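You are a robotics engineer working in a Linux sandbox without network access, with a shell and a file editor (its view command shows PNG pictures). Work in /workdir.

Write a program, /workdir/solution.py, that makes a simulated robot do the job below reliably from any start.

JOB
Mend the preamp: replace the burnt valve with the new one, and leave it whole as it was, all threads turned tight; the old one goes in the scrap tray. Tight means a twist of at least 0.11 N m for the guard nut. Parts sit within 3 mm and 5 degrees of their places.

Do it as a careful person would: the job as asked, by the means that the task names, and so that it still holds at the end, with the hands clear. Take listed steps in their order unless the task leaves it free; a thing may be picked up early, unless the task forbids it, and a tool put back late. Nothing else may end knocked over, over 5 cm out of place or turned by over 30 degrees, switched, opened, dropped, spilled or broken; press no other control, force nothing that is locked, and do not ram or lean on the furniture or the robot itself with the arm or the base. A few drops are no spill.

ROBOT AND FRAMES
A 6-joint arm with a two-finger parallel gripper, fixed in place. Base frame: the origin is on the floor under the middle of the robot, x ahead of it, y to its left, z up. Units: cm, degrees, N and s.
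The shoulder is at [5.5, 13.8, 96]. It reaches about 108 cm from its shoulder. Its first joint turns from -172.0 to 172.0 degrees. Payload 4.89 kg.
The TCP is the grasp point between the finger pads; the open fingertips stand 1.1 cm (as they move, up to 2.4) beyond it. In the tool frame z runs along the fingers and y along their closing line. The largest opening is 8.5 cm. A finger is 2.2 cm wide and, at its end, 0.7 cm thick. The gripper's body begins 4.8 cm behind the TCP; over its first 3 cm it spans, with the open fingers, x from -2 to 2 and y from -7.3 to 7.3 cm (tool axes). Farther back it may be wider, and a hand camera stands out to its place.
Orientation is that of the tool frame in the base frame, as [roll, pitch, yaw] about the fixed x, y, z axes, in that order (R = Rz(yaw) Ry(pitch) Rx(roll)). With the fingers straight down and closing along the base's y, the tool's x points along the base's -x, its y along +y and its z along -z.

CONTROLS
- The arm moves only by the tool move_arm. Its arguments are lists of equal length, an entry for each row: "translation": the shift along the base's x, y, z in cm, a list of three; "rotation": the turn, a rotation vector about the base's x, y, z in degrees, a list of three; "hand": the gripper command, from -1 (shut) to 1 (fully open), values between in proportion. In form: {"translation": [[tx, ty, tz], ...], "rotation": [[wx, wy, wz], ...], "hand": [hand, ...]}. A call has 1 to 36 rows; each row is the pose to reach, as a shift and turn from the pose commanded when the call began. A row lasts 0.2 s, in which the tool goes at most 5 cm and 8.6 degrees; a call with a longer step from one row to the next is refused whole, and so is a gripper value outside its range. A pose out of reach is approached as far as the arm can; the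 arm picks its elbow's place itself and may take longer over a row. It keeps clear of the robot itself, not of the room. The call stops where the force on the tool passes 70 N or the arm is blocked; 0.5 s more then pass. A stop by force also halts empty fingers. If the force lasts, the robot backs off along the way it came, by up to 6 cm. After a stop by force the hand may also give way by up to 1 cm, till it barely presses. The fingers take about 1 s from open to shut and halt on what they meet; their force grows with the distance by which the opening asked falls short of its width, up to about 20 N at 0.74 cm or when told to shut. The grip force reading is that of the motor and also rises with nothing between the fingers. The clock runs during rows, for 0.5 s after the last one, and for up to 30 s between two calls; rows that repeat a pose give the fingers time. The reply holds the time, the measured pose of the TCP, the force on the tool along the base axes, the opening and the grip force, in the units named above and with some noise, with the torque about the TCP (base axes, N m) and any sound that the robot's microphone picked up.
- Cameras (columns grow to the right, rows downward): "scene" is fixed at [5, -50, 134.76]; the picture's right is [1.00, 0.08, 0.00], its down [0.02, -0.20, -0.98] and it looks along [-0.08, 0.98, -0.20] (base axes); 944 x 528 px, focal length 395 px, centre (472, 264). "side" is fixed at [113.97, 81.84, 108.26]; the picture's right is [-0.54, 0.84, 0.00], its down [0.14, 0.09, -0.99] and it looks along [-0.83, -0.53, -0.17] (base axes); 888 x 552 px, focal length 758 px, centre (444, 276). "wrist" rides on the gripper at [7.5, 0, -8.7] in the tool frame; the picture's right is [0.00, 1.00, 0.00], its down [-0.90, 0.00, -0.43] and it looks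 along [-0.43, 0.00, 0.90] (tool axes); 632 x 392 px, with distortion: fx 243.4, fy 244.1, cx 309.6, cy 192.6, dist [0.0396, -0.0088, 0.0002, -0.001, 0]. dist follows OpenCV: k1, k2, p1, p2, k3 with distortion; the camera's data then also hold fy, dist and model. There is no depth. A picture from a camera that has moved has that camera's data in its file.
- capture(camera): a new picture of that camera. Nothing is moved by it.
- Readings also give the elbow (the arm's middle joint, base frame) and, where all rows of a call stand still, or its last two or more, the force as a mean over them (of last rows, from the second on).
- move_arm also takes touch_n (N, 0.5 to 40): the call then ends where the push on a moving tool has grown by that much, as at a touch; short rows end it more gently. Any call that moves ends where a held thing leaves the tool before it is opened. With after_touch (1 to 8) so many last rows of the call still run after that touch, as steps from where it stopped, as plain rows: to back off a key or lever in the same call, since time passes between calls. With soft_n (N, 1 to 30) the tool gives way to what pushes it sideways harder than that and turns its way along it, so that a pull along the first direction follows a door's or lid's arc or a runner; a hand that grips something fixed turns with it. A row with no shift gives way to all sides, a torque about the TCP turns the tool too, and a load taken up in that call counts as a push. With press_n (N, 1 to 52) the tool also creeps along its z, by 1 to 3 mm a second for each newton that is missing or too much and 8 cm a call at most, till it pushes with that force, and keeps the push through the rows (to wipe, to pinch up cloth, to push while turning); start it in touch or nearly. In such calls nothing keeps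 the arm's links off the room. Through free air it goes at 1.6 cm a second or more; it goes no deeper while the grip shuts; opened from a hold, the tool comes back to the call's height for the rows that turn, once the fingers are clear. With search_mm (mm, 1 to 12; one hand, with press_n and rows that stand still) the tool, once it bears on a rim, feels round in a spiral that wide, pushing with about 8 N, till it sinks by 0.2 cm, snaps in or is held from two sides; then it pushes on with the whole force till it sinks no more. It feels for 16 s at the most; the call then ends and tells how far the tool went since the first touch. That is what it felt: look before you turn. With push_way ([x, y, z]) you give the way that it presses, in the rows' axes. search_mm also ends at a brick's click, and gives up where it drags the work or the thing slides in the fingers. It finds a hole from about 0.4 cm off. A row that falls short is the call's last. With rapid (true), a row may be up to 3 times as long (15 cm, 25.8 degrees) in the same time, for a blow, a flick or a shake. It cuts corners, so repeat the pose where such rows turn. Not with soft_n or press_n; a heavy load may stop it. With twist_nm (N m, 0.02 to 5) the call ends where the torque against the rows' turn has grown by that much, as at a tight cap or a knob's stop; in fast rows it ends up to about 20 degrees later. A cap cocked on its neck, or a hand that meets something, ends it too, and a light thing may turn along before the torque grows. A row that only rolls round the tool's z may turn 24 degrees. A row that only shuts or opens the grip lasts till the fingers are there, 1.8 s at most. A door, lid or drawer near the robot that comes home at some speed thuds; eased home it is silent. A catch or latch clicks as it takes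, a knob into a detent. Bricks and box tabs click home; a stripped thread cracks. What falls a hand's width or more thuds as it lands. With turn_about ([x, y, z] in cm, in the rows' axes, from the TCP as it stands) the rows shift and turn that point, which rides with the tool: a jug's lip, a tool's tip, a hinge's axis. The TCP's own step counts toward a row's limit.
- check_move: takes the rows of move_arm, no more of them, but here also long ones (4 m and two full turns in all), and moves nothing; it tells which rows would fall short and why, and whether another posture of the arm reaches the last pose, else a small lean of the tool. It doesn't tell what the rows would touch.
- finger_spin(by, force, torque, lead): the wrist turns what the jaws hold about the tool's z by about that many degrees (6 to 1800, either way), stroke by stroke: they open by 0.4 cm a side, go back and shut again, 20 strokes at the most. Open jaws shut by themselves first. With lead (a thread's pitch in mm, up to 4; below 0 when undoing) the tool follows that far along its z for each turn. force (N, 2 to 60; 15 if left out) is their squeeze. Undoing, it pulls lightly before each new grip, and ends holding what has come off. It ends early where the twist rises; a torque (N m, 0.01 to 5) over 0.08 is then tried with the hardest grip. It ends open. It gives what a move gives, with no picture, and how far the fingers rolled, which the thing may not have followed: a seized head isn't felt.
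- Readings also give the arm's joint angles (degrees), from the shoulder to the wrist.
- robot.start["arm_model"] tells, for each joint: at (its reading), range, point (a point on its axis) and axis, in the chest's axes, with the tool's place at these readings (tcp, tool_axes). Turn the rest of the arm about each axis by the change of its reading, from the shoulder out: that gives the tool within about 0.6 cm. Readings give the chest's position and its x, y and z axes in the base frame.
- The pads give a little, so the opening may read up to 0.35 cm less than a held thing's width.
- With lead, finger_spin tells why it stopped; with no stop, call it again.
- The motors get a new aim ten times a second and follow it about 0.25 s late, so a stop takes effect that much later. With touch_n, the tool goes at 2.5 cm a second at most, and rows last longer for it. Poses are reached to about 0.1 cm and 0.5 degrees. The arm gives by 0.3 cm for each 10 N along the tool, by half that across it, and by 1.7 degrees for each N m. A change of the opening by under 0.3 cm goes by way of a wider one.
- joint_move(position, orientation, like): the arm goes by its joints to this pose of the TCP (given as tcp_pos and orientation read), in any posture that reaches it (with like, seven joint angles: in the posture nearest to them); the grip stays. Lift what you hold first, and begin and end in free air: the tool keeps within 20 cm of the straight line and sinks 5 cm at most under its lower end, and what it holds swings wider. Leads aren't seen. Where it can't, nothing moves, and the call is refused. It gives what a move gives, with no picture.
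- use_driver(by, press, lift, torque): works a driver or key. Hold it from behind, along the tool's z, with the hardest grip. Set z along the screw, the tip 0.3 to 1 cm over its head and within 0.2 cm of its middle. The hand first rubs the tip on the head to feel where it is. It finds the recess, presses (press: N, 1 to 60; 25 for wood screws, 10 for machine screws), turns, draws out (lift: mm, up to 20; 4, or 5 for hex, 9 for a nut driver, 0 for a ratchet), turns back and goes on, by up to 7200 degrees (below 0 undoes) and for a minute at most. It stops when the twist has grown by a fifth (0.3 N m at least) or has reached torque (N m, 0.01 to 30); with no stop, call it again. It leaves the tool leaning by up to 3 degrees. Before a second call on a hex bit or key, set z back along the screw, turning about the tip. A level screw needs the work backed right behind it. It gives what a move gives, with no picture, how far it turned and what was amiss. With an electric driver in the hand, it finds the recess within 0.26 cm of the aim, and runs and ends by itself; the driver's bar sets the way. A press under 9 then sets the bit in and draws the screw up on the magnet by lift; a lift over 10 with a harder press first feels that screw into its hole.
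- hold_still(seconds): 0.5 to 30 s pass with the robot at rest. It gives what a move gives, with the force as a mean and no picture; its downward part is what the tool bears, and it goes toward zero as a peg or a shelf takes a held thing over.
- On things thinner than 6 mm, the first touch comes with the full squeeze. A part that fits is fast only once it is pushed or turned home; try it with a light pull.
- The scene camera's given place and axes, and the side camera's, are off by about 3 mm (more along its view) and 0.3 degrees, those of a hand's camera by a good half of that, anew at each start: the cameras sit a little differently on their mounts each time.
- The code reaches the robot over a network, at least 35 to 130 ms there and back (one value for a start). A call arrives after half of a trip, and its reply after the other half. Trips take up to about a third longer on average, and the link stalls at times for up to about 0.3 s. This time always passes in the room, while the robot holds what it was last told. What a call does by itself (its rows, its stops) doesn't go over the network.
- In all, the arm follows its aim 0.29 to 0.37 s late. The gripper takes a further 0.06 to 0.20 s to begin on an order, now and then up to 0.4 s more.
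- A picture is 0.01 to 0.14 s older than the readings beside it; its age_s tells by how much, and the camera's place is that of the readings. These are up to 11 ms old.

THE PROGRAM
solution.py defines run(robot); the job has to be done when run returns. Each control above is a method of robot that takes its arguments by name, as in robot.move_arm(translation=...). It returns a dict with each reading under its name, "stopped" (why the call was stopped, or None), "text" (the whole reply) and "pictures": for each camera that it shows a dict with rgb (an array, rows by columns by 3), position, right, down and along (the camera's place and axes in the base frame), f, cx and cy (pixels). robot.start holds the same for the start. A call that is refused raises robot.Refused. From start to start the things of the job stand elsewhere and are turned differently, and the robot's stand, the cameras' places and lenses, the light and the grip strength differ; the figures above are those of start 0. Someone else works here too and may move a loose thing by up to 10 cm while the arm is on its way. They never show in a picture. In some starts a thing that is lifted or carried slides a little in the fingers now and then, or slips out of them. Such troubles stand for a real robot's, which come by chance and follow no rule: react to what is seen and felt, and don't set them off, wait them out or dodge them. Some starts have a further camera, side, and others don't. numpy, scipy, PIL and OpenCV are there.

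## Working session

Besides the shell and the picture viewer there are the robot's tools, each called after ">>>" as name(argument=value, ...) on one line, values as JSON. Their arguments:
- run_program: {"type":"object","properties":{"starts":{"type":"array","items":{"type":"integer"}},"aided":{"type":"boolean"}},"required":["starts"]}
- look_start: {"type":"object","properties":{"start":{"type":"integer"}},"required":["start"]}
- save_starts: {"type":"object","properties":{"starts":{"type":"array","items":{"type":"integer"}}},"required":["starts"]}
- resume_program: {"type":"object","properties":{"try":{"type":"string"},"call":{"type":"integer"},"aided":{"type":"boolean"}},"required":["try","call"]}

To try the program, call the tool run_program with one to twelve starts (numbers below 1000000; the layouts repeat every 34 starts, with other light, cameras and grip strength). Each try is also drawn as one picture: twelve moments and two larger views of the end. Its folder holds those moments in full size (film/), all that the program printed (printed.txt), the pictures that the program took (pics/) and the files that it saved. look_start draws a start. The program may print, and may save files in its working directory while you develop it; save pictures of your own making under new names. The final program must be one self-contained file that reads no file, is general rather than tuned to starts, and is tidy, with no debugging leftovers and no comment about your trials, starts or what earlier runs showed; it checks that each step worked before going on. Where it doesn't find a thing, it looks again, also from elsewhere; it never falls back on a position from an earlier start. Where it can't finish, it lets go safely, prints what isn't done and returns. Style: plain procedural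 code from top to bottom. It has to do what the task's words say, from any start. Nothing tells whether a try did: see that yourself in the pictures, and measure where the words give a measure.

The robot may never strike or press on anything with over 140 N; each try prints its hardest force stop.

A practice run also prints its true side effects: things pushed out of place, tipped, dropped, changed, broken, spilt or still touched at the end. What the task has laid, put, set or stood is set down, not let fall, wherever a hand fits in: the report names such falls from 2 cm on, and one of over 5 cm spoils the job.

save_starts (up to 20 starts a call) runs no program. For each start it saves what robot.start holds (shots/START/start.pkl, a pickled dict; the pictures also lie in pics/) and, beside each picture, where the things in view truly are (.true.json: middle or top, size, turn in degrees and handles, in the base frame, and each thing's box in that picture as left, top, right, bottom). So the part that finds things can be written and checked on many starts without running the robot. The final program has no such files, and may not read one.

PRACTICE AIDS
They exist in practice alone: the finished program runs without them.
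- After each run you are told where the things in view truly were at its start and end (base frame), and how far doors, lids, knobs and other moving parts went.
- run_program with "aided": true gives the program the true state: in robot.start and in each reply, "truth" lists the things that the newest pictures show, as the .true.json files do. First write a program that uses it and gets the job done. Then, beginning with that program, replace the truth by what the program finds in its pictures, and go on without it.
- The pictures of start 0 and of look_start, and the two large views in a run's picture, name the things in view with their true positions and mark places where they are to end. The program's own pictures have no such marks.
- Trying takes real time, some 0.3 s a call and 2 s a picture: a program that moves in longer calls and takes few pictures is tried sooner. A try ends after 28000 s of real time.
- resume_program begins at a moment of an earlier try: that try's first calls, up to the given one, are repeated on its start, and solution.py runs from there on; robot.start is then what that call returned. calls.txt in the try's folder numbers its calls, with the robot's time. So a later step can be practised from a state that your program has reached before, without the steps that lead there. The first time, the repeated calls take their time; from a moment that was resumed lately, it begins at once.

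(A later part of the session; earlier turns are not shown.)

>>> run_program(starts=[0,2,4,5,7,14], aided=true)

```text
start 0: the program ran to its end; ended at 2193 s after 848 calls; force stops 0; side effects: pa burnt was dropped, not set down; picture: runs/031_start0/film.png
truly, at the start (base frame, cm): valve preamp middle [60.1, 46.7, 81.6], turned -79.0 degrees; valve shield middle [61.2, 43.4, 82.8], turned -79.0 degrees; valve guard middle [61.2, 43.4, 83.2], turned -79.0 degrees; new valve middle [71.9, 39.1, 79.2], turned -59.0 degrees; guard nut middle [60.5, 46.9, 87.1], turned -79.0 degrees; guard nut middle [61.9, 39.8, 87.1], turned -79.0 degrees; scrap top [42.7, 60.4, 76.4], turned -56.0 degrees; valve holder middle [73.8, 40.3, 76.6], turned -59.0 degrees
truly, at the end (base frame, cm): valve preamp middle [60.1, 46.7, 81.6], turned -79.0 degrees; valve shield middle [76.8, 36.8, 77.4], turned -90.0 degrees; valve guard middle [83.7, 18.4, 79.3], turned 94.0 degrees; new valve middle [61.4, 36.8, 78.6], turned -15.0 degrees; guard nut middle [67.2, 25.8, 76.6], turned 60.0 degrees; guard nut middle [75.1, 25.3, 76.6], turned 160.0 degrees; burnt valve middle [49.9, 53.1, 77.1], turned -141.0 degrees; scrap top [42.7, 60.4, 76.4], turned -56.0 degrees
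truly, parts that move: tool drawer slides from 0 (shut) to 320 (open) mm: 0 at the start, 0 to 0 on the way, 0 at the end; cleaning cupboard door turns from 0 (shut) to 100 (open) degrees: 0 at the start, 0 to 0 on the way, 0 at the end; lead drawer slides from 0 (shut) to 320 (open) mm: 0 at the start, 0 to 0 on the way, 0 at the end; heat knob turns from 0 (shut) to 270 (open) degrees: 0 at the start, 0 to 0 on the way, 0 at the end
Stopped: enough. Not done: put on the new valve; put on the shield; put on the guard; put on the inner nut; put on the outer nut.
t 2193.1 real 2566

start 2: the program ran to its end; ended at 1171 s after 459 calls; force stops 0; side effects: pa guard on the floor; pa burnt was dropped, not set down; picture: runs/031_start2/film.png
truly, at the start (base frame, cm): valve preamp middle [58.5, 46.4, 81.6], turned -31.0 degrees; valve shield middle [61.7, 44.9, 82.8], turned -31.0 degrees; valve guard middle [61.7, 44.9, 83.2], turned -31.0 degrees; new valve middle [68.7, 36.1, 79.2], turned -31.0 degrees; guard nut middle [58.6, 46.8, 87.1], turned -31.0 degrees; guard nut middle [64.8, 43.1, 87.1], turned -31.0 degrees; scrap top [61.5, 62.9, 76.4], turned -29.0 degrees
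truly, at the end (base frame, cm): valve preamp middle [58.5, 46.4, 81.6], turned -31.0 degrees; valve shield middle [73.8, 33.2, 78.9], turned -30.0 degrees; valve guard middle [61.1, 10.5, 3.3], turned 128.0 degrees; new valve middle [65.4, 38.4, 77.1], turned -35.0 degrees; guard nut middle [80.7, 43.4, 76.6], turned 109.0 degrees; guard nut middle [75.2, 49.6, 76.6], turned 134.0 degrees; burnt valve middle [61.0, 62.8, 77.5], turned 150.0 degrees; scrap top [61.5, 62.9, 76.4], turned -29.0 degrees; valve holder middle [69.3, 38.0, 76.6], turned -36.0 degrees; scrap tray middle [61.5, 62.9, 77.1], turned -29.0 degrees; tool drawer middle [70.3, 47.0, 62.3], slid to 0.0 (shut 0.0, open 32.0)
truly, parts that move: tool drawer slides from 0 (shut) to 320 (open) mm: 0 at the start, 0 to 0 on the way, 0 at the end; heat knob turns from 0 (shut) to 270 (open) degrees: 0 at the start, 0 to 0 on the way, 0 at the end
Stopped: enough. Not done: put on the new valve; put on the shield; put on the guard; put on the inner nut; put on the outer nut.
t 1171.0 real 1214

start 4: the program ran to its end; ended at 1209 s after 414 calls; force stops 0; side effects: pa burnt was dropped, not set down; picture: runs/031_start4/film.png
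truly, at the start (base frame, cm): valve preamp middle [68.3, 45.6, 81.6], turned -55.0 degrees; valve shield middle [70.6, 42.9, 82.8], turned -55.0 degrees; valve guard middle [70.6, 43.0, 83.2], turned -55.0 degrees; new valve middle [89.9, 32.4, 79.2], turned -17.0 degrees; guard nut middle [68.6, 45.9, 87.1], turned -55.0 degrees; guard nut middle [72.7, 40.0, 87.1], turned -55.0 degrees; scrap top [84.3, 49.9, 76.4], turned 3.0 degrees
truly, at the end (base frame, cm): 
truly, parts that move: tool drawer slides from 0 (shut) to 320 (open) mm: 0 at the start, 0 to 0 on the way, 0 at the end; cleaning cupboard door turns from 0 (shut) to 100 (open) degrees: 0 at the start, 0 to 0 on the way, 0 at the end
Stopped: enough. Not done: put on the new valve; put on the shield; put on the guard; put on the inner nut; put on the outer nut.
t 1209.5 real 1411

start 5: the program ran to its end; ended at 1228 s after 474 calls; force stops 0; side effects: pa burnt was dropped, not set down; picture: runs/031_start5/film.png
truly, at the start (base frame, cm): valve preamp middle [71.2, 38.9, 81.6], turned -57.0 degrees; valve shield middle [73.4, 36.2, 82.8], turned -57.0 degrees; valve guard middle [73.4, 36.2, 83.2], turned -57.0 degrees; new valve middle [83.1, 25.2, 79.2], turned -13.0 degrees; guard nut middle [71.5, 39.2, 87.1], turned -57.0 degrees; guard nut middle [75.3, 33.1, 87.1], turned -57.0 degrees; scrap top [60.8, 56.5, 76.4], turned -47.0 degrees
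truly, at the end (base frame, cm): valve preamp middle [71.2, 38.9, 81.6], turned -57.0 degrees; valve shield middle [60.7, 46.6, 77.5], turned -74.0 degrees; valve guard middle [91.4, 13.7, 78.4], turned 90.0 degrees; new valve middle [74.2, 28.9, 77.1], turned 95.0 degrees; guard nut middle [54.8, 45.2, 76.6], turned 94.0 degrees; guard nut middle [63.0, 43.3, 76.6], turned -156.0 degrees; burnt valve middle [65.4, 48.2, 77.1], turned 177.0 degrees; scrap top [60.8, 56.5, 76.4], turned -47.0 degrees; valve holder middle [82.4, 27.8, 76.6], turned -10.0 degrees; tool drawer middle [80.9, 36.4, 62.3], slid to 0.0 (shut 0.0, open 32.0)
truly, parts that move: tool drawer slides from 0 (shut) to 320 (open) mm: 0 at the start, 0 to 0 on the way, 0 at the end; heat knob turns from 0 (shut) to 270 (open) degrees: 0 at the start, 0 to 0 on the way, 0 at the end; amplifier volume knob turns from 0 (shut) to 270 (open) degrees: 0 at the start, 0 to 0 on the way, 0 at the end
Stopped: enough. Not done: put on the new valve; put on the shield; put on the guard; put on the inner nut; put on the outer nut.
t 1227.7 real 1319

start 7: the program ran to its end; ended at 1350 s after 441 calls; force stops 0; side effects: pa burnt was dropped, not set down; picture: runs/031_start7/film.png
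truly, at the start (base frame, cm): valve preamp middle [70.5, 39.6, 81.6], turned -49.0 degrees; valve shield middle [73.1, 37.2, 82.8], turned -49.0 degrees; valve guard middle [73.1, 37.2, 83.2], turned -49.0 degrees; new valve middle [88.0, 31.0, 79.2], turned -38.0 degrees; guard nut middle [70.7, 39.9, 87.1], turned -49.0 degrees; guard nut middle [75.4, 34.5, 87.1], turned -49.0 degrees; scrap top [83.9, 50.8, 76.4], turned -102.0 degrees
truly, at the end (base frame, cm): 
truly, parts that move: tool drawer slides from 0 (shut) to 320 (open) mm: 0 at the start, 0 to 0 on the way, 0 at the end; heat knob turns from 0 (shut) to 270 (open) degrees: 0 at the start, 0 to 0 on the way, 0 at the end
Stopped: enough. Not done: put on the new valve; put on the shield; put on the guard; put on the inner nut; put on the outer nut.
t 1349.5 real 1470

start 14: the program ran to its end; ended at 2625 s after 1045 calls; force stops 0; side effects: pa burnt was dropped, not set down; picture: runs/031_start14/film.png
truly, at the start (base frame, cm): valve preamp middle [59.6, 41.0, 81.6], turned -45.0 degrees; valve shield middle [62.3, 38.8, 82.8], turned -45.0 degrees; valve guard middle [62.3, 38.8, 83.2], turned -45.0 degrees; new valve middle [70.3, 43.6, 79.2], turned -20.0 degrees; guard nut middle [59.8, 41.3, 87.1], turned -45.0 degrees; guard nut middle [64.9, 36.2, 87.1], turned -45.0 degrees; scrap top [52.2, 63.1, 76.4], turned -67.0 degrees
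truly, at the end (base frame, cm): valve preamp middle [59.6, 41.0, 81.6], turned -45.0 degrees; valve shield middle [76.9, 18.7, 78.9], turned 19.0 degrees; valve guard middle [82.3, 40.1, 79.3], turned -71.0 degrees; new valve middle [84.8, 21.1, 78.6], turned 120.0 degrees; guard nut middle [75.8, 28.1, 76.6], turned 100.0 degrees; guard nut middle [68.8, 26.3, 76.8], turned 11.0 degrees; burnt valve middle [52.0, 63.3, 79.0], turned -45.0 degrees; scrap top [52.2, 63.1, 76.4], turned -67.0 degrees; valve holder middle [71.0, 45.7, 76.6], turned -20.0 degrees; pedal circuit board middle [100.1, 57.6, 77.0], turned -41.0 degrees
truly, parts that move: tool drawer slides from 0 (shut) to 320 (open) mm: 0 at the start, 0 to 0 on the way, 0 at the end; heat knob turns from 0 (shut) to 270 (open) degrees: 0 at the start, 0 to 0 on the way, 0 at the end; cleaning cupboard door turns from 0 (shut) to 100 (open) degrees: 0 at the start, 0 to 0 on the way, 0 at the end; lead drawer slides from 0 (shut) to 320 (open) mm: 0 at the start, 0 to 0 on the way, 0 at the end; soldering station switch turns from -12 (shut) to 12 (open) degrees: -12 at the start, -12 to -12 on the way, -12 at the end; amplifier tone knob turns from 0 (shut) to 270 (open) degrees: 135 at the start, 135 to 135 on the way, 135 at the end; amplifier volume knob turns from 0 (shut) to 270 (open) degrees: 0 at the start, 0 to 0 on the way, 0 at the end
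Stopped: enough. Not done: put on the new valve; put on the shield; put on the guard; put on the inner nut; put on the outer nut.
t 2625.4 real 3070
```

```bash
cd /workdir; cat > fl.py <<'E'
import sys,re
for d in sys.argv[1:]:
    print('#####',d); on=False; last=''
    for l in open(d+'/log.txt'):
        if 'DROP' in l: on=True; first=True
        if 'STEP' in l: on=False
        if not on: continue
        l=re.sub(r'\s+',' ',l.strip())
        if 'fallen [' in l:
            if first: print('   ',l[l.index('TRUE'):]); first=False
        elif re.search(r'!!!|find_fallen|upside_down|tip_over|bring_out|in_tray|-> False',l) and 'is_there' not in l and 'Lost' not in l:
            l=re.sub(r'(find_fallen|tip_over|bring_out|upside_down) [a-z ]+\[.*?\]',r'\1',l); print('   ',l[:110]); first='tip_over' in l or first
E
python3 fl.py runs/031_* | cut -c1-130
```

```text
##### runs/031_start0
    293.3 !!! DROP outer nut speed 1.0
    TRUE [([60.5, 46.9, 87.1], -78.0, 0), ([66.9, 30.0, 76.9], 55.0, 90)]
    302.3 find_fallen -> [ 67.02 30.05 75.98 145.2 ]
    302.3 tip_over -> False
    347.8 bring_out -> None
    TRUE [([72.7, 24.8, 76.8], 10.0, 90)]
    355.0 find_fallen -> [72.8 24.77 75.98 99.51]
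    355.0 tip_over -> False
    396.5 bring_out -> None
    TRUE [([60.5, 46.9, 87.1], -78.0, 0), ([65.3, 27.9, 76.8], 13.0, 90)]
    403.6 find_fallen -> [ 65.33 27.84 75.98 102.06]
    403.6 tip_over -> False
    449.8 bring_out -> None
    TRUE [([72.7, 24.8, 76.8], 10.0, 90)]
    456.7 find_fallen -> [72.8 24.79 75.98 99.37]
    456.7 tip_over -> False
    500.8 bring_out -> None
    TRUE [([60.5, 46.9, 87.1], -78.0, 0), ([65.2, 27.8, 76.8], 13.0, 90)]
    507.7 find_fallen -> [ 65.27 27.76 75.98 102.72]
    507.7 tip_over -> False
    550.5 bring_out -> None
    TRUE [([72.6, 24.8, 76.8], 10.0, 90)]
    557.6 find_fallen -> [ 72.69 24.77 75.98 100.21]
    557.6 tip_over -> False
    599.5 bring_out -> None
    TRUE [([60.5, 46.9, 87.1], -78.0, 0), ([65.3, 28.4, 76.8], 14.0, 90)]
    606.5 find_fallen -> [ 65.33 28.41 75.98 102.94]
    606.5 tip_over -> False
    639.9 take_up outer nut [ 65.33 28.41 75.98 102.94] 0.00 -> False
    639.9 bring_out -> None
    TRUE [([60.5, 46.9, 87.1], -78.0, 0), ([67.2, 34.8, 76.9], -82.0, 90)]
    647.2 find_fallen -> [ 67.18 35.03 75.98 188.53]
    647.2 tip_over -> False
    698.6 bring_out -> None
    TRUE [([60.5, 46.9, 87.1], -78.0, 0), ([67.7, 25.8, 76.9], 11.0, 90)]
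    705.2 find_fallen -> [ 67.69 25.73 75.98 -80.76]
    755.9 tip_over -> True
    755.9 !!! GiveUp the outer nut could not be stood up again
    1037.3 !!! DROP guard speed 1.0
    TRUE [([91.6, 26.4, 78.4], -118.0, 90)]
    1047.2 find_fallen -> [ 91.59 26.37 75.98 -117.87]
    1047.2 tip_over -> False
    1102.4 bring_out -> None
    TRUE [([81.8, 15.8, 78.4], 91.0, 90)]
    1108.9 find_fallen -> [81.8 15.82 75.98 91.23]
    1175.7 tip_over -> True
    TRUE [([47.3, 45.8, 80.6], -114.0, 90)]
    1183.4 find_fallen -> [ 47.31 45.7 75.98 -113.69]
    1234.6 tip_over -> True
    TRUE [([83.7, 18.4, 79.3], 94.0, 180)]
    1319.0 !!! GiveUp the guard was not found after it fell
    1355.0 !!! DROP shield speed 1.0
    TRUE [([76.8, 36.8, 77.4], -90.0, 90)]
    1375.3 find_fallen -> [76.72 36.74 75.98 0.46]
    1375.3 tip_over -> False
    1384.0 !!! GiveUp there is no way to get at the shield or its place
    1420.5 !!! DROP burnt valve speed 1.0
    1424.0 in_tray -> False
    TRUE [([49.9, 53.1, 77.1], -141.0, 90)]
    1561.0 !!! GiveUp the burnt valve was not found after it fell
    1593.5 !!! DROP new valve speed 3.5
    TRUE [([61.4, 36.8, 78.6], -15.0, 0)]
    1674.1 find_fallen -> [61.48 36.65 75.98 11.5 ]
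    1681.4 upside_down -> False
    1820.1 find_fallen -> [61.47 36.87 75.98 11.5 ]
    1827.4 upside_down -> False
    1850.8 !!! GiveUp there is no way to get at the new valve or its place
    1982.6 find_fallen -> [61.48 36.71 75.98 -0. ]
    1989.6 upside_down -> False
    2118.2 find_fallen -> [61.47 36.89 75.98 -0. ]
    2125.8 upside_down -> False
    2190.5 !!! GiveUp the new valve keeps slipping
    2190.5 !!! GiveUp enough
##### runs/031_start14
    285.5 !!! DROP outer nut speed 3.5
    TRUE [([79.9, 33.8, 76.9], 77.0, 90)]
    294.9 find_fallen -> [ 79.87 33.87 75.97 165.91]
    294.9 tip_over -> False
    347.9 bring_out -> None
    TRUE [([59.8, 41.3, 87.1], -45.0, 0), ([70.4, 27.2, 76.8], 12.0, 90)]
    354.8 find_fallen -> [ 70.36 27.12 75.97 100.97]
    354.8 tip_over -> False
    402.4 bring_out -> None
    TRUE [([59.8, 41.3, 87.1], -45.0, 0), ([76.8, 30.8, 76.8], 13.0, 90)]
    408.8 find_fallen -> [ 76.85 30.69 75.97 103.38]
    408.8 tip_over -> False
    451.1 bring_out -> None
    TRUE [([59.8, 41.3, 87.1], -45.0, 0), ([68.8, 26.2, 76.8], 12.0, 90)]
    459.6 find_fallen -> [ 68.87 26.16 75.97 100.82]
    459.6 tip_over -> False
    507.4 bring_out -> None
    TRUE [([59.8, 41.3, 87.1], -45.0, 0), ([74.8, 30.3, 76.8], 13.0, 90)]
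    514.5 find_fallen -> [ 74.82 30.27 75.97 101.85]
    514.5 tip_over -> False
    557.1 bring_out -> None
    TRUE [([59.8, 41.3, 87.1], -45.0, 0), ([68.8, 26.2, 76.8], 11.0, 90)]
    564.1 find_fallen -> [ 68.78 26.15 75.97 102.28]
    564.1 tip_over -> False
    612.8 bring_out -> None
    TRUE [([59.8, 41.3, 87.1], -45.0, 0), ([74.8, 30.3, 76.8], 14.0, 90)]
    619.8 find_fallen -> [ 74.84 30.25 75.97 104.37]
    619.8 tip_over -> False
    662.4 bring_out -> None
    TRUE [([59.8, 41.3, 87.1], -45.0, 0), ([68.9, 26.3, 76.8], 12.0, 90)]
    669.6 find_fallen -> [68.92 26.2 75.97 99.81]
    669.6 tip_over -> False
    717.6 bring_out -> None
    TRUE [([59.8, 41.3, 87.1], -45.0, 0), ([74.8, 30.3, 76.8], 13.0, 90)]
    724.3 find_fallen -> [ 74.81 30.23 75.97 103.31]
    724.3 tip_over -> False
    766.4 bring_out -> None
    766.4 !!! GiveUp the outer nut could not be stood up again
    1044.9 !!! DROP guard speed 3.5
    TRUE [([76.1, 32.8, 79.0], -37.0, 78)]
    1099.4 find_fallen -> [ 76.21 33.15 75.97 -36.69]
    1151.4 tip_over -> True
    TRUE [([84.5, 14.8, 80.6], 178.0, 90)]
    1159.1 find_fallen -> [ 84.52 14.72 75.97 178.33]
    1204.8 tip_over -> True
    TRUE [([82.3, 40.1, 79.3], -71.0, 180)]
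    1251.2 find_fallen -> [85.75 63.63 75.97 21.33]
    1251.2 tip_over -> False
    1258.9 !!! GiveUp there is no way to get at the guard or its place
    1292.5 !!! DROP shield speed 3.5
    TRUE [([77.5, 12.9, 77.5], -99.0, 90)]
    1301.3 find_fallen -> [77.5 12.85 75.97 -8.51]
    1301.3 tip_over -> False
    1346.4 bring_out -> None
    TRUE [([87.4, 20.1, 77.4], 5.0, 90)]
    1352.2 find_fallen -> [87.47 20.01 75.97 94.74]
    1399.5 tip_over -> True
    TRUE [([76.9, 18.7, 78.9], 19.0, 0)]
    1405.8 find_fallen -> [76.88 18.56 75.97 94.24]
    1417.5 upside_down -> False
    1451.0 !!! DROP burnt valve speed 3.5
    TRUE [([52.0, 63.3, 79.0], -45.0, 0)]
    1459.7 find_fallen -> [ 73.98 69.06 75.97 -44.9 ]
    1484.3 take_up burnt valve [ 73.98 69.06 75.97 -44.9 ] 17.50 -> False
    1484.3 bring_out -> None
    1638.7 !!! GiveUp the burnt valve was not found after it fell
    1677.2 !!! DROP new valve speed 1.0
    TRUE [([66.5, 38.8, 82.5], 74.0, 0)]
    1743.4 find_fallen -> [66.55 38.79 79.87 45.3 ]
    1789.1 bring_out -> None
    1854.3 find_fallen -> [84.77 21.03 75.97 90.89]
    1861.7 upside_down -> False
    2031.0 find_fallen -> [84.79 20.94 75.97 90.89]
    2037.7 upside_down -> False
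    2191.3 find_fallen -> [84.77 21.03 75.97 90.89]
    2198.2 upside_down -> False
    2352.5 find_fallen -> [84.77 21.04 75.97 90.89]
    2359.0 upside_down -> False
    2527.4 find_fallen -> [84.78 20.93 75.97 90.89]
    2534.6 upside_down -> False
    2620.7 !!! GiveUp the new valve keeps slipping
    2620.7 !!! GiveUp enough
##### runs/031_start2
    279.9 !!! DROP outer nut speed 3.5
    TRUE [([58.6, 46.8, 87.1], -31.0, 0), ([75.2, 49.6, 76.6], 134.0, 180)]
    289.1 find_fallen -> [ 75.21 49.62 75.99 175.5 ]
    302.4 upside_down -> False
    583.2 !!! DROP guard speed 1.0
    TRUE [([61.1, 10.5, 3.3], 128.0, 0)]
    677.7 !!! GiveUp the guard was not found after it fell
    715.3 !!! DROP shield speed 3.5
    TRUE [([73.8, 33.2, 78.9], -30.0, 0)]
    723.3 find_fallen -> [ 73.79 33.25 75.99 -31. ]
    729.9 upside_down -> False
    763.6 !!! DROP burnt valve speed 3.5
    767.4 in_tray -> True
##### runs/031_start4
    287.0 !!! DROP outer nut speed 3.5
    TRUE [([68.6, 45.9, 87.1], -55.0, 0), ([58.0, 51.1, 76.6], 103.0, 0)]
    295.5 find_fallen -> [ 58.1 51.13 75.97 169.7 ]
    308.8 upside_down -> False
    585.7 !!! DROP guard speed 1.0
    TRUE [([77.6, 32.0, 79.3], -53.0, 0)]
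    599.1 find_fallen -> [ 77.63 32.05 75.97 -53.1 ]
    606.8 upside_down -> True
    648.1 tip_over -> True
    TRUE [([90.7, 19.4, 80.6], 94.0, 90)]
    656.2 find_fallen -> [90.75 19.42 75.97 94.5 ]
    656.2 tip_over -> False
    696.9 bring_out -> None
    TRUE [([77.2, 31.0, 80.6], 103.0, 90)]
    704.1 find_fallen -> [ 77.26 30.99 75.97 103.62]
    704.1 tip_over -> False
    748.5 bring_out -> None
    TRUE [([90.7, 19.4, 80.6], 94.0, 90)]
    756.3 find_fallen -> [90.78 19.38 75.97 94.31]
    756.3 tip_over -> False
    801.6 bring_out -> None
    TRUE [([77.2, 31.0, 80.6], 104.0, 90)]
    808.8 find_fallen -> [ 77.27 30.99 75.97 103.87]
    808.8 tip_over -> False
    847.2 bring_out -> None
    TRUE [([90.7, 18.9, 80.6], 94.0, 90)]
    876.6 find_fallen -> [96.85 13.09 75.97 96.1 ]
    876.6 tip_over -> False
    889.2 !!! GiveUp there is no way to get at the guard or its place
    923.7 !!! DROP shield speed 3.5
    TRUE [([71.2, 31.5, 77.5], -89.0, 90)]
    931.2 find_fallen -> [71.24 30.91 75.97 -0.54]
    931.2 tip_over -> False
    980.7 bring_out -> None
    TRUE [([82.3, 25.9, 77.5], 9.0, 90)]
    986.0 find_fallen -> [81.95 25.84 75.97 99.37]
    1026.4 tip_over -> True
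    TRUE []
    1046.7 find_fallen -> [ 74.69 30.92 75.97 104.01]
    1052.8 upside_down -> True
    1052.8 tip_over -> False
    1090.0 bring_out -> None
    TRUE []
    1095.5 find_fallen -> [ 83.22 24.37 75.97 167.07]
    1107.0 upside_down -> False
    1144.6 !!! DROP burnt valve speed 1.0
    1149.1 in_tray -> True
    1178.7 !!! DROP new valve speed 3.5
    TRUE []
    1194.3 find_fallen -> [ 82.82 44.58 75.97 -12.85]
    1194.3 tip_over -> False
    1204.1 !!! GiveUp there is no way to get at the new valve or its place
    1204.1 !!! GiveUp enough
##### runs/031_start5
    291.5 !!! DROP outer nut speed 3.5
    TRUE [([71.5, 39.2, 87.1], -57.0, 0), ([63.0, 43.3, 76.6], -156.0, 180)]
    300.3 find_fallen -> [ 62.94 43.33 75.98 164.9 ]
    313.6 upside_down -> False
    592.3 !!! DROP guard speed 3.5
    TRUE [([91.2, 29.1, 78.4], -33.0, 90)]
    613.9 find_fallen -> [ 91.23 29.14 75.98 -32.32]
    613.9 tip_over -> False
    659.0 bring_out -> None
    TRUE [([91.4, 13.7, 78.4], 90.0, 90)]
    666.6 find_fallen -> [91.41 13.83 75.98 90.27]
    666.6 tip_over -> False
    699.0 !!! GiveUp there is no bare place for the guard
    738.8 !!! DROP shield speed 1.0
    TRUE [([60.8, 46.7, 77.5], -74.0, 90)]
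    746.9 find_fallen -> [60.71 46.73 75.98 16.6 ]
    746.9 tip_over -> False
    757.1 !!! GiveUp there is no way to get at the shield or its place
    788.6 !!! DROP burnt valve speed 3.5
    792.5 in_tray -> False
    TRUE [([65.4, 48.2, 77.1], 177.0, 90)]
    799.4 find_fallen -> [ 83.37 64.8 75.98 -57.1 ]
    829.9 take_up burnt valve [ 83.37 64.8 75.98 -57.1 ] 29.17 -> False
    829.9 bring_out -> None
    845.2 find_fallen -> [ 83.58 65.21 75.98 -16.25]
    849.6 !!! GiveUp there is no way to get at the burnt valve or its place
##### runs/031_start7
    291.7 !!! DROP outer nut speed 3.5
    TRUE [([70.7, 39.9, 87.1], -49.0, 0), ([76.3, 24.2, 76.6], 81.0, 0)]
    301.1 find_fallen -> [ 76.29 24.21 75.98 166.5 ]
    314.6 upside_down -> False
    603.5 !!! DROP guard speed 1.0
    TRUE [([86.9, 17.7, 79.3], -46.0, 0)]
    616.4 find_fallen -> [ 86.84 17.72 75.98 -45.83]
    624.0 upside_down -> False
    658.4 !!! DROP shield speed 3.5
    TRUE [([56.5, 52.2, 77.5], -127.0, 90)]
    666.5 find_fallen -> [ 56.48 52.2 75.98 -35.37]
    666.5 tip_over -> False
    718.9 bring_out -> None
    TRUE [([48.0, 52.1, 77.4], 40.0, 90)]
    724.3 find_fallen -> [ 47.98 52.08 75.98 130.24]
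    770.0 tip_over -> True
    TRUE []
    776.3 find_fallen -> [ 54.49 55.55 75.98 -51.53]
    783.2 upside_down -> False
    821.6 !!! DROP burnt valve speed 3.5
    825.9 in_tray -> True
    858.3 !!! DROP new valve speed 1.0
    TRUE []
    866.1 find_fallen -> [ 83.32 41.52 75.98 -104.72]
    866.1 tip_over -> False
    914.6 bring_out -> None
    TRUE []
    920.2 find_fallen -> [70.62 27.05 75.98 86.91]
    920.2 tip_over -> False
    966.0 bring_out -> None
    TRUE []
    971.3 find_fallen -> [ 47.2 51.66 75.98 174.62]
    971.3 tip_over -> False
    1023.5 bring_out -> None
    TRUE []
    1032.2 find_fallen -> [ 70.59 25.73 75.98 101.26]
    1032.2 tip_over -> False
    1077.4 bring_out -> None
    TRUE []
    1082.7 find_fallen -> [ 47.54 51.68 75.98 174.57]
    1082.7 tip_over -> False
    1133.1 bring_out -> None
    TRUE []
    1138.6 find_fallen -> [70.54 27.02 75.98 86.99]
    1138.6 tip_over -> False
    1188.2 bring_out -> None
    TRUE []
    1193.8 find_fallen -> [ 47.49 51.79 75.98 175.36]
    1193.8 tip_over -> False
    1244.1 bring_out -> None
    TRUE []
    1249.6 find_fallen -> [70.04 26.57 75.98 86.91]
    1249.6 tip_over -> False
    1293.5 bring_out -> None
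    TRUE []
    1299.3 find_fallen -> [ 77.5 19.25 75.98 142.51]
    1299.3 tip_over -> False
    1345.2 bring_out -> None
    1345.2 !!! GiveUp the new valve could not be stood up again
    1345.2 !!! GiveUp enough
```

```bash
cd /workdir; ls; wc -l src/*; cat src/10_head.py src/15_parts.py src/20_arm.py
```

```text
__pycache__
dev
ed.py
fl.py
lab.py
mk.sh
mont.py
pics
runs
shots
sm.py
solution.py
src
src_026
src_029
src_030
start0
t1.py
t10.py
t11.py
t12.py
t13.py
t14.py
t15.py
t16.py
t17.py
t18.py
t19.py
t2.py
t20.py
t21.py
t22.py
t3.py
t4.py
t5.py
t6.py
t7.py
t8.py
t9.py
tab.py
v.py
v2.py
v3.py
vis.py
   28 src/10_head.py
  108 src/15_parts.py
  166 src/20_arm.py
  133 src/30_see.py
   66 src/35_look.py
  255 src/40_find.py
  275 src/50_hold.py
  228 src/60_job.py
 1259 total
"""Replace the burnt valve of the preamp, working from the wrist camera and from touch.

Lengths are in cm and angles in degrees. A pose is [x, y, z of the foot, yaw].
"""
from functools import lru_cache
from itertools import permutations, product

import cv2
import numpy as np
from scipy.optimize import least_squares
from scipy.spatial.transform import Rotation

CARRY = 1.0
UP = np.array([0.0, 0.0, 1.0])
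S = {}                  # the robot, its commanded pose, its last reading, its load and what is known of the bench
WHERE = {}              # the pose of each thing that stands on the bench
FITTED = set()          # the parts that are on the preamp
LIES = {}               # the way in which a part that has toppled lies
MOUNT = np.zeros(6)     # correction to the wrist camera's given place and axes


class GiveUp(Exception):
    """A step could not be done."""


class Lost(Exception):
    """The named part is not in the fingers, or not on its seat, when it should be."""


# ---------------------------------------------------------------- the things

CHASSIS_TOP, GUARD_TOP, STUD_TOP, NUT_TOP, STUD_X = 3.9, 10.5, 11.3, 11.7, 3.6
HOLE_SPACING, HOLDER_FLOOR, TRAY_FLOOR = 4.4, 0.6, 0.4
# Shapes, each from its own foot. The preamp's origin is under its socket, the holder's under its valve.
# Box: x0, x1, y0, y1, z0, z1, edge radius, tint (1 if it is redder than its ground, -1 if less red).
# Round: x, y, radius, z0, z1, edge radius. Hole: x, y, radius, z. A screen is a box that takes up room but has no edges to go by.
SHAPES = {
    "chassis": dict(boxes=[(-11.99, 4.99, -3.99, 3.99, 0, CHASSIS_TOP, 0.25, 1)],
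                    rounds=[(0, 0, 1.13, CHASSIS_TOP, 4.7, 0.05)], holes=[(0, 0, 0.68, 4.68)],
                    screens=[(-11.6, -6.6, -2.7, 2.7, CHASSIS_TOP, 9)]),
    "stud": dict(rounds=[(0, 0, 0.2, CHASSIS_TOP, STUD_TOP, 0.05)]),
    "guard": dict(boxes=[(-4.6, 4.6, -2.4, 2.4, 0, 6.61, 0, -1)], holes=[(-STUD_X, 0, 0.28, 6.6), (STUD_X, 0, 0.28, 6.6)]),
    "nut": dict(rounds=[(0, 0, 0.82, 0, 1.2, 0.01)], holes=[(0, 0, 0.28, 1.2)]),
    "shield": dict(rounds=[(0, 0, 1.43, 0, 5.8, 0.1)], holes=[(0, 0, 0.49, 5.78)]),
    "valve": dict(rounds=[(0, 0, 1.05, 1, 4.6, 0.1)]),
    "holder": dict(boxes=[(-1.8, 6.2, -1.8, 1.8, 0, 1.2, 0.02, -1)], holes=[(HOLE_SPACING, 0, 0.66, 1.2)],
                   screens=[(-1, 1, -1, 1, 1.2, 5.8)]),
    "tray": dict(boxes=[(-4.75, 4.75, -3.75, 3.75, 0, 2.2, 0.1, -1)]),
}
# Where each part's foot belongs on the preamp: x, z.
SEATS = {"inner nut": (-STUD_X, GUARD_TOP), "outer nut": (STUD_X, GUARD_TOP), "guard": (0, CHASSIS_TOP),
         "shield": (0, CHASSIS_TOP), "burnt valve": (0, 4.1), "new valve": (0, 4.1)}
# From a part's foot: its width, the TCP's height in the grip and the height of the face that meets the preamp first.
# From its seat: how high it stands when it is still free, when it has missed, and when it has gone on.
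# Then how far aside its seat may be sought, the push that sends it home, the most pull, and the hand's most lean.
PARTS = {
    "nut": dict(width=1.7, grip=2.6, lead=0, free=1.6, missed=0.8, on=0.5, seek=0.3, push=3, pull=8, lean=4),
    "guard": dict(width=4.8, grip=5.9, lead=6.5, free=2, missed=1.1, on=0, seek=0.4, push=5, pull=15, lean=6),
    "shield": dict(width=2.9, grip=5.6, lead=0, free=6.2, missed=0.8, on=0, seek=0.13, push=5, pull=15, lean=6),
    "valve": dict(width=2.1, grip=4.9, lead=0, free=1.4, missed=0.6, on=0, seek=0.3, push=9, pull=30, lean=35),
}
# Ranges of log(red/green), log(green/blue) and log(green), each less that of the bench's wood.
COLOURS = {
    "red": ((0.15, 2), (-0.8, -0.1), (-3, -0.3)),
    "blue": ((-2, -0.5), (-2, -0.55), (-2, 0.3)),
    "pale": ((-0.28, -0.1), (-0.5, -0.22), (-0.5, 1)),
    "dark": ((-0.32, -0.1), (-0.65, -0.25), (-3, -0.55)),
    "steel": ((-0.38, -0.12), (-0.75, -0.27), (-2, 1)),
    "brass": ((-0.2, 0.25), (0.13, 2), (-2, 1)),
    "glass": ((-2, -0.07), (-2, -0.15), (-3, 2)),
    "wood": ((-0.09, 0.09), (-0.16, 0.12), (-1.0, 0.4)),
}
# The face by which a thing is spotted: colour, length, width, height, and its middle from the thing's origin.
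LOOKS = {
    "preamp": ("red", 17, 8, CHASSIS_TOP, np.array([-3.5, 0, 0])),
    "guard": ("dark", 9.2, 4.8, 6.6, np.zeros(3)),
    "shield": ("steel", 2.9, 2.9, 5.8, np.zeros(3)),
    "nut": ("brass", 1.7, 1.7, 1.2, np.zeros(3)),
    "valve": ("glass", 2.1, 2.1, 4.6, np.zeros(3)),
    "holder": ("pale", 8, 3.6, 1.2, np.array([HOLE_SPACING / 2, 0, 0])),
    "tray": ("blue", 9.5, 7.5, 1.6, np.zeros(3)),
}
# The ways in which a part can topple: its length, width and height then, and the radius of its long edges.
TOPPLED = {"lying nut": (1.2, 1.64, 1.64, 0.82), "lying shield": (5.8, 2.86, 2.86, 1.43), "lying valve": (4.2, 2.1, 2.1, 1.05),
           "lying guard": (9.2, 6.6, 4.8, 0), "upended guard": (6.6, 4.8, 9.2, 0)}
for way, (length, width, height, radius) in TOPPLED.items():
    SHAPES[way] = dict(boxes=[(-length / 2, length / 2, -width / 2, width / 2, 0, height, radius, 0)])
    LOOKS[way] = (LOOKS[way.split()[1]][0], length, width, height, np.zeros(3))
    PARTS[way] = dict(width=width, grip=max(2.6, height - 0.7), lean=12)


def kind(name):
    return LIES.get(name) or name.split()[-1]


def shape_of(name):
    """A thing's shape. The preamp's includes the parts that are on it; valve and shield, which have play, only as screens."""
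    pieces = [(SHAPES.get(kind(name)), 0, 0)]
    if name == "preamp":
        pieces = [(SHAPES["chassis"], 0, 0), (SHAPES["stud"], -STUD_X, 0), (SHAPES["stud"], STUD_X, 0)]
        for part in sorted(FITTED):
            screen = dict(screens=[np.ravel(box, "F") for box in solids(shape_of(part))])
            pieces.append((screen if kind(part) in ("shield", "valve") else SHAPES[kind(part)], *SEATS[part]))
    whole = dict(boxes=[], rounds=[], holes=[], screens=[])
    for piece, x, z in pieces:
        shifts = dict(boxes=(x, x, 0, 0, z, z, 0, 0), rounds=(x, 0, 0, z, z, 0), holes=(x, 0, 0, z), screens=(x, x, 0, 0, z, z))
        for form, items in piece.items():
            whole[form] += [np.add(item, shifts[form]) for item in items]
    return whole


def solids(shape):
    """Bounding boxes of a shape's pieces, as (low corner, high corner)."""
    boxes = [b[:6] for b in shape["boxes"]] + [(x - r, x + r, y - r, y + r, z0, z1) for x, y, r, z0, z1, _ in shape["rounds"]]
    return [(np.array(b[0::2]), np.array(b[1::2])) for b in boxes + shape["screens"]]


def placed(points, pose):
    return points @ spin_z(pose[3]).T + pose[:3]


def seat(name):
    """The pose at which a part belongs on the preamp."""
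    x, z = SEATS[name]
    return np.r_[placed(np.array([x, 0, z]), WHERE["preamp"]), WHERE["preamp"][3]]


def hand_solids(narrow, wide):
    """The fingers, their links, the body, the camera and the wrist as boxes in the tool frame, over a range of openings."""
    boxes, tip = [], np.interp(narrow, (3, 5.5, 8.5), (2.4, 2, 1.2))
    for side in (-1, 1):
        boxes += [((-1.15, side * narrow / 2, tip - 3.8), (1.15, side * (wide / 2 + 0.9), tip)),
                  ((-2, side * min(narrow / 2, 2.5), -4.8), (2, side * (wide / 2 + 3), tip - 3.8))]
    return boxes + [((-2, -7.3, -7.8), (2, 7.3, -4.8)), ((-4, -7.3, -14), (4, 7.3, -7.8)),
                    ((-6.5, -2.5, -14), (10, 2.5, -8)), ((-4, -4, -22), (4, 4, -14))]


# ---------------------------------------------------------------- the arm

def turn(vector):
    return Rotation.from_rotvec(vector, degrees=True).as_matrix()


def turn_vector(R):
    return Rotation.from_matrix(R).as_rotvec(degrees=True)


def spin_z(angle):
    c, s = np.cos(np.radians(angle)), np.sin(np.radians(angle))
    return np.array([[c, -s, 0], [s, c, 0], [0, 0, 1]])


def wrap(angle, period=360):
    return (angle + period / 2) % period - period / 2


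def unit(v):
    return v / max(np.linalg.norm(v), 1e-9)


def pointing(yaw, lean=0.0):
    """Tool axes with the fingers down; a positive lean raises the camera."""
    return spin_z(yaw) @ np.diag([-1.0, 1.0, -1.0]) @ turn([0, lean, 0])


def measured():
    r = S["reading"]
    return np.array(r["tcp_pos"], float), Rotation.from_euler("xyz", r["orientation"], degrees=True).as_matrix()


def note(reading):
    """Keep a reply, and take the measured pose as the commanded one."""
    S["reading"] = reading
    S["heard"] += reading.get("heard") or ""
    S["p"], S["R"] = measured()
    return reading


def learn_arm(start):
    """Link lengths from the arm's description."""
    model = start["arm_model"]
    point, axis = np.array(model["point"]), np.array(model["axis"])
    S["base"] = np.array(start["chest position"]) + point[0]
    S["span"] = sum(np.linalg.norm(np.cross(point[b] - point[a], axis[1])) for a, b in ((1, 3), (3, 4)))
    S["side"] = (point[6] - point[0]) @ axis[1]
    S["wrist"] = (point[4] - point[6]) @ axis[5]
    S["hand"] = (np.array(model["tcp"]) - point[5]) @ axis[6]


def posture(p, R):
    """Spare reach, first joint and last joint for a tool pose."""
    w = p - S["hand"] * R[:, 2] - S["base"]
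    first = np.arctan2(w[1], w[0]) - np.arcsin(min(S["side"] / np.hypot(w[0], w[1]), 1))
    across = np.array([-np.sin(first), np.cos(first), 0])
    back = unit(np.cross(across, R[:, 2]))
    spare = S["span"] - np.linalg.norm(w + S["wrist"] * back - S["side"] * across)
    return spare, np.degrees(first), np.degrees(np.arctan2(-back @ R[:, 1], back @ R[:, 0]))


def reachable(p, R, spare=0.5):
    left, _, last = posture(p, R)
    return left > spare and abs(last) < 168


def outward(p):
    return unit((p - S["base"]) * [1, 1, 0])


def within_reach(p, R):
    """The point, drawn toward the base as far as it lies out of reach."""
    while posture(p, R)[0] < 0.1:
        p = p - 0.05 * outward(p)
    return p


def tilt_and_yaw(p, R):
    """Split tool axes into a tilt and a yaw that the last joint can reach without passing its stop."""
    tilt = unit(np.cross(-UP, R[:, 2])) * np.degrees(np.arccos(np.clip(-R[2, 2], -1, 1)))
    level = turn(-tilt) @ R
    _, first, last = posture(p, R)
    return tilt, first - last + wrap(np.degrees(np.arctan2(-level[1, 0], -level[0, 0])) - first + last)


def send(poses, **stops):
    """One call of move_arm through these poses."""
    reading = S["robot"].move_arm(
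        translation=[(p - S["p"]).tolist() for p, _ in poses],
        rotation=[turn_vector(R @ S["R"].T).tolist() for _, R in poses],
        hand=[float(np.clip(S["width"] / 4.25 - 1, -1, 1))] * len(poses), **stops)
    note(reading)
    if not reading["stopped"] and np.linalg.norm(poses[-1][0] - S["p"]) < 0.6:
        S["p"], S["R"] = poses[-1]
    if S["load"] and reading["opening"] < PARTS[kind(S["load"])]["width"] - 0.6:
        name, S["load"] = S["load"], None
        raise Lost(name)
    return reading


def move(p=None, R=None, step=3.5, rest=0, **stops):
    """Go straight to a pose; with touch_n, return whether something was touched on the way."""
    p = S["p"] if p is None else np.array(p, float)
    R = S["R"] if R is None else R
    p0, (tilt0, yaw0), (tilt1, yaw1) = S["p"], tilt_and_yaw(S["p"], S["R"]), tilt_and_yaw(p, R)
    angle = np.hypot(np.linalg.norm(tilt1 - tilt0), yaw1 - yaw0)
    n = int(np.ceil(max(np.linalg.norm(p - p0) / step, angle / 7.5, 1e-6)))
    poses = []
    for f in np.minimum(np.arange(1, n + rest + 1) / n, 1):
        axes = turn(tilt0 + f * (tilt1 - tilt0)) @ pointing(yaw0 + f * (yaw1 - yaw0))
        poses.append((within_reach(p0 + f * (p - p0), axes), axes))
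    rows = 20 if angle > 150 else 36
    for k in range(0, len(poses), rows):
        reading = send(poses[k:k + rows], **stops)
        if reading["stopped"]:
            if "touch_n" in stops:
                return True
            raise GiveUp("the arm was stopped: " + reading["stopped"])
    return False


def fingers(width):
    """Set the opening (0 grips) and return the opening that is reached."""
    S["width"] = width
    return send([(S["p"], S["R"])] * 3)["opening"]


def settle(point, R, offset=np.zeros(3), tolerance=0.04):
    """Bring a point of the tool frame to a place, trimming the command till the measured pose agrees."""
    move(point - R @ offset, R, step=1, rest=1)
    for _ in range(6):
        at, axes = measured()
        miss, twist = point - at - axes @ offset, turn_vector(R @ axes.T)
        if np.linalg.norm(miss[:2]) < tolerance and abs(miss[2]) < 0.12 and np.linalg.norm(twist) < 0.5:
            return
        trim = turn(0.5 * twist)
        move(S["p"] + 0.7 * miss - (trim @ axes - axes) @ offset, trim @ S["R"], rest=1)


def safe_height():
    """Lowest height of the TCP at which the hand and its load pass over the preamp."""
    return S["bench"] + NUT_TOP + 1.2 + max(2.4, (S["foot"] @ S["upright"] @ -UP) if S["load"] else 0)


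def rise():
    if S["p"][2] < safe_height() - 0.3:
        move([*S["p"][:2], safe_height()], step=1.5)


def travel(p, R, rest=0):
    """Rise to a safe height and cross over to the point above p, gently if there is a load."""
    rise()
    move([*p[:2], max(safe_height(), p[2])], R, step=CARRY if S["load"] else 3.5, rest=rest)


def descend(p, step=0.6, touch_n=4):
    """Go down to p, plumb as far as reach allows; whether something was touched on the way."""
    top = np.r_[p[:2], S["p"][2]]
    while top[2] > p[2] and posture(top, S["R"])[0] < 0.1:
        top[2] -= 0.25
    if top[2] < S["p"][2] and move(top, step=step, touch_n=touch_n):
        return True
    return move(p, step=step, touch_n=touch_n)
```

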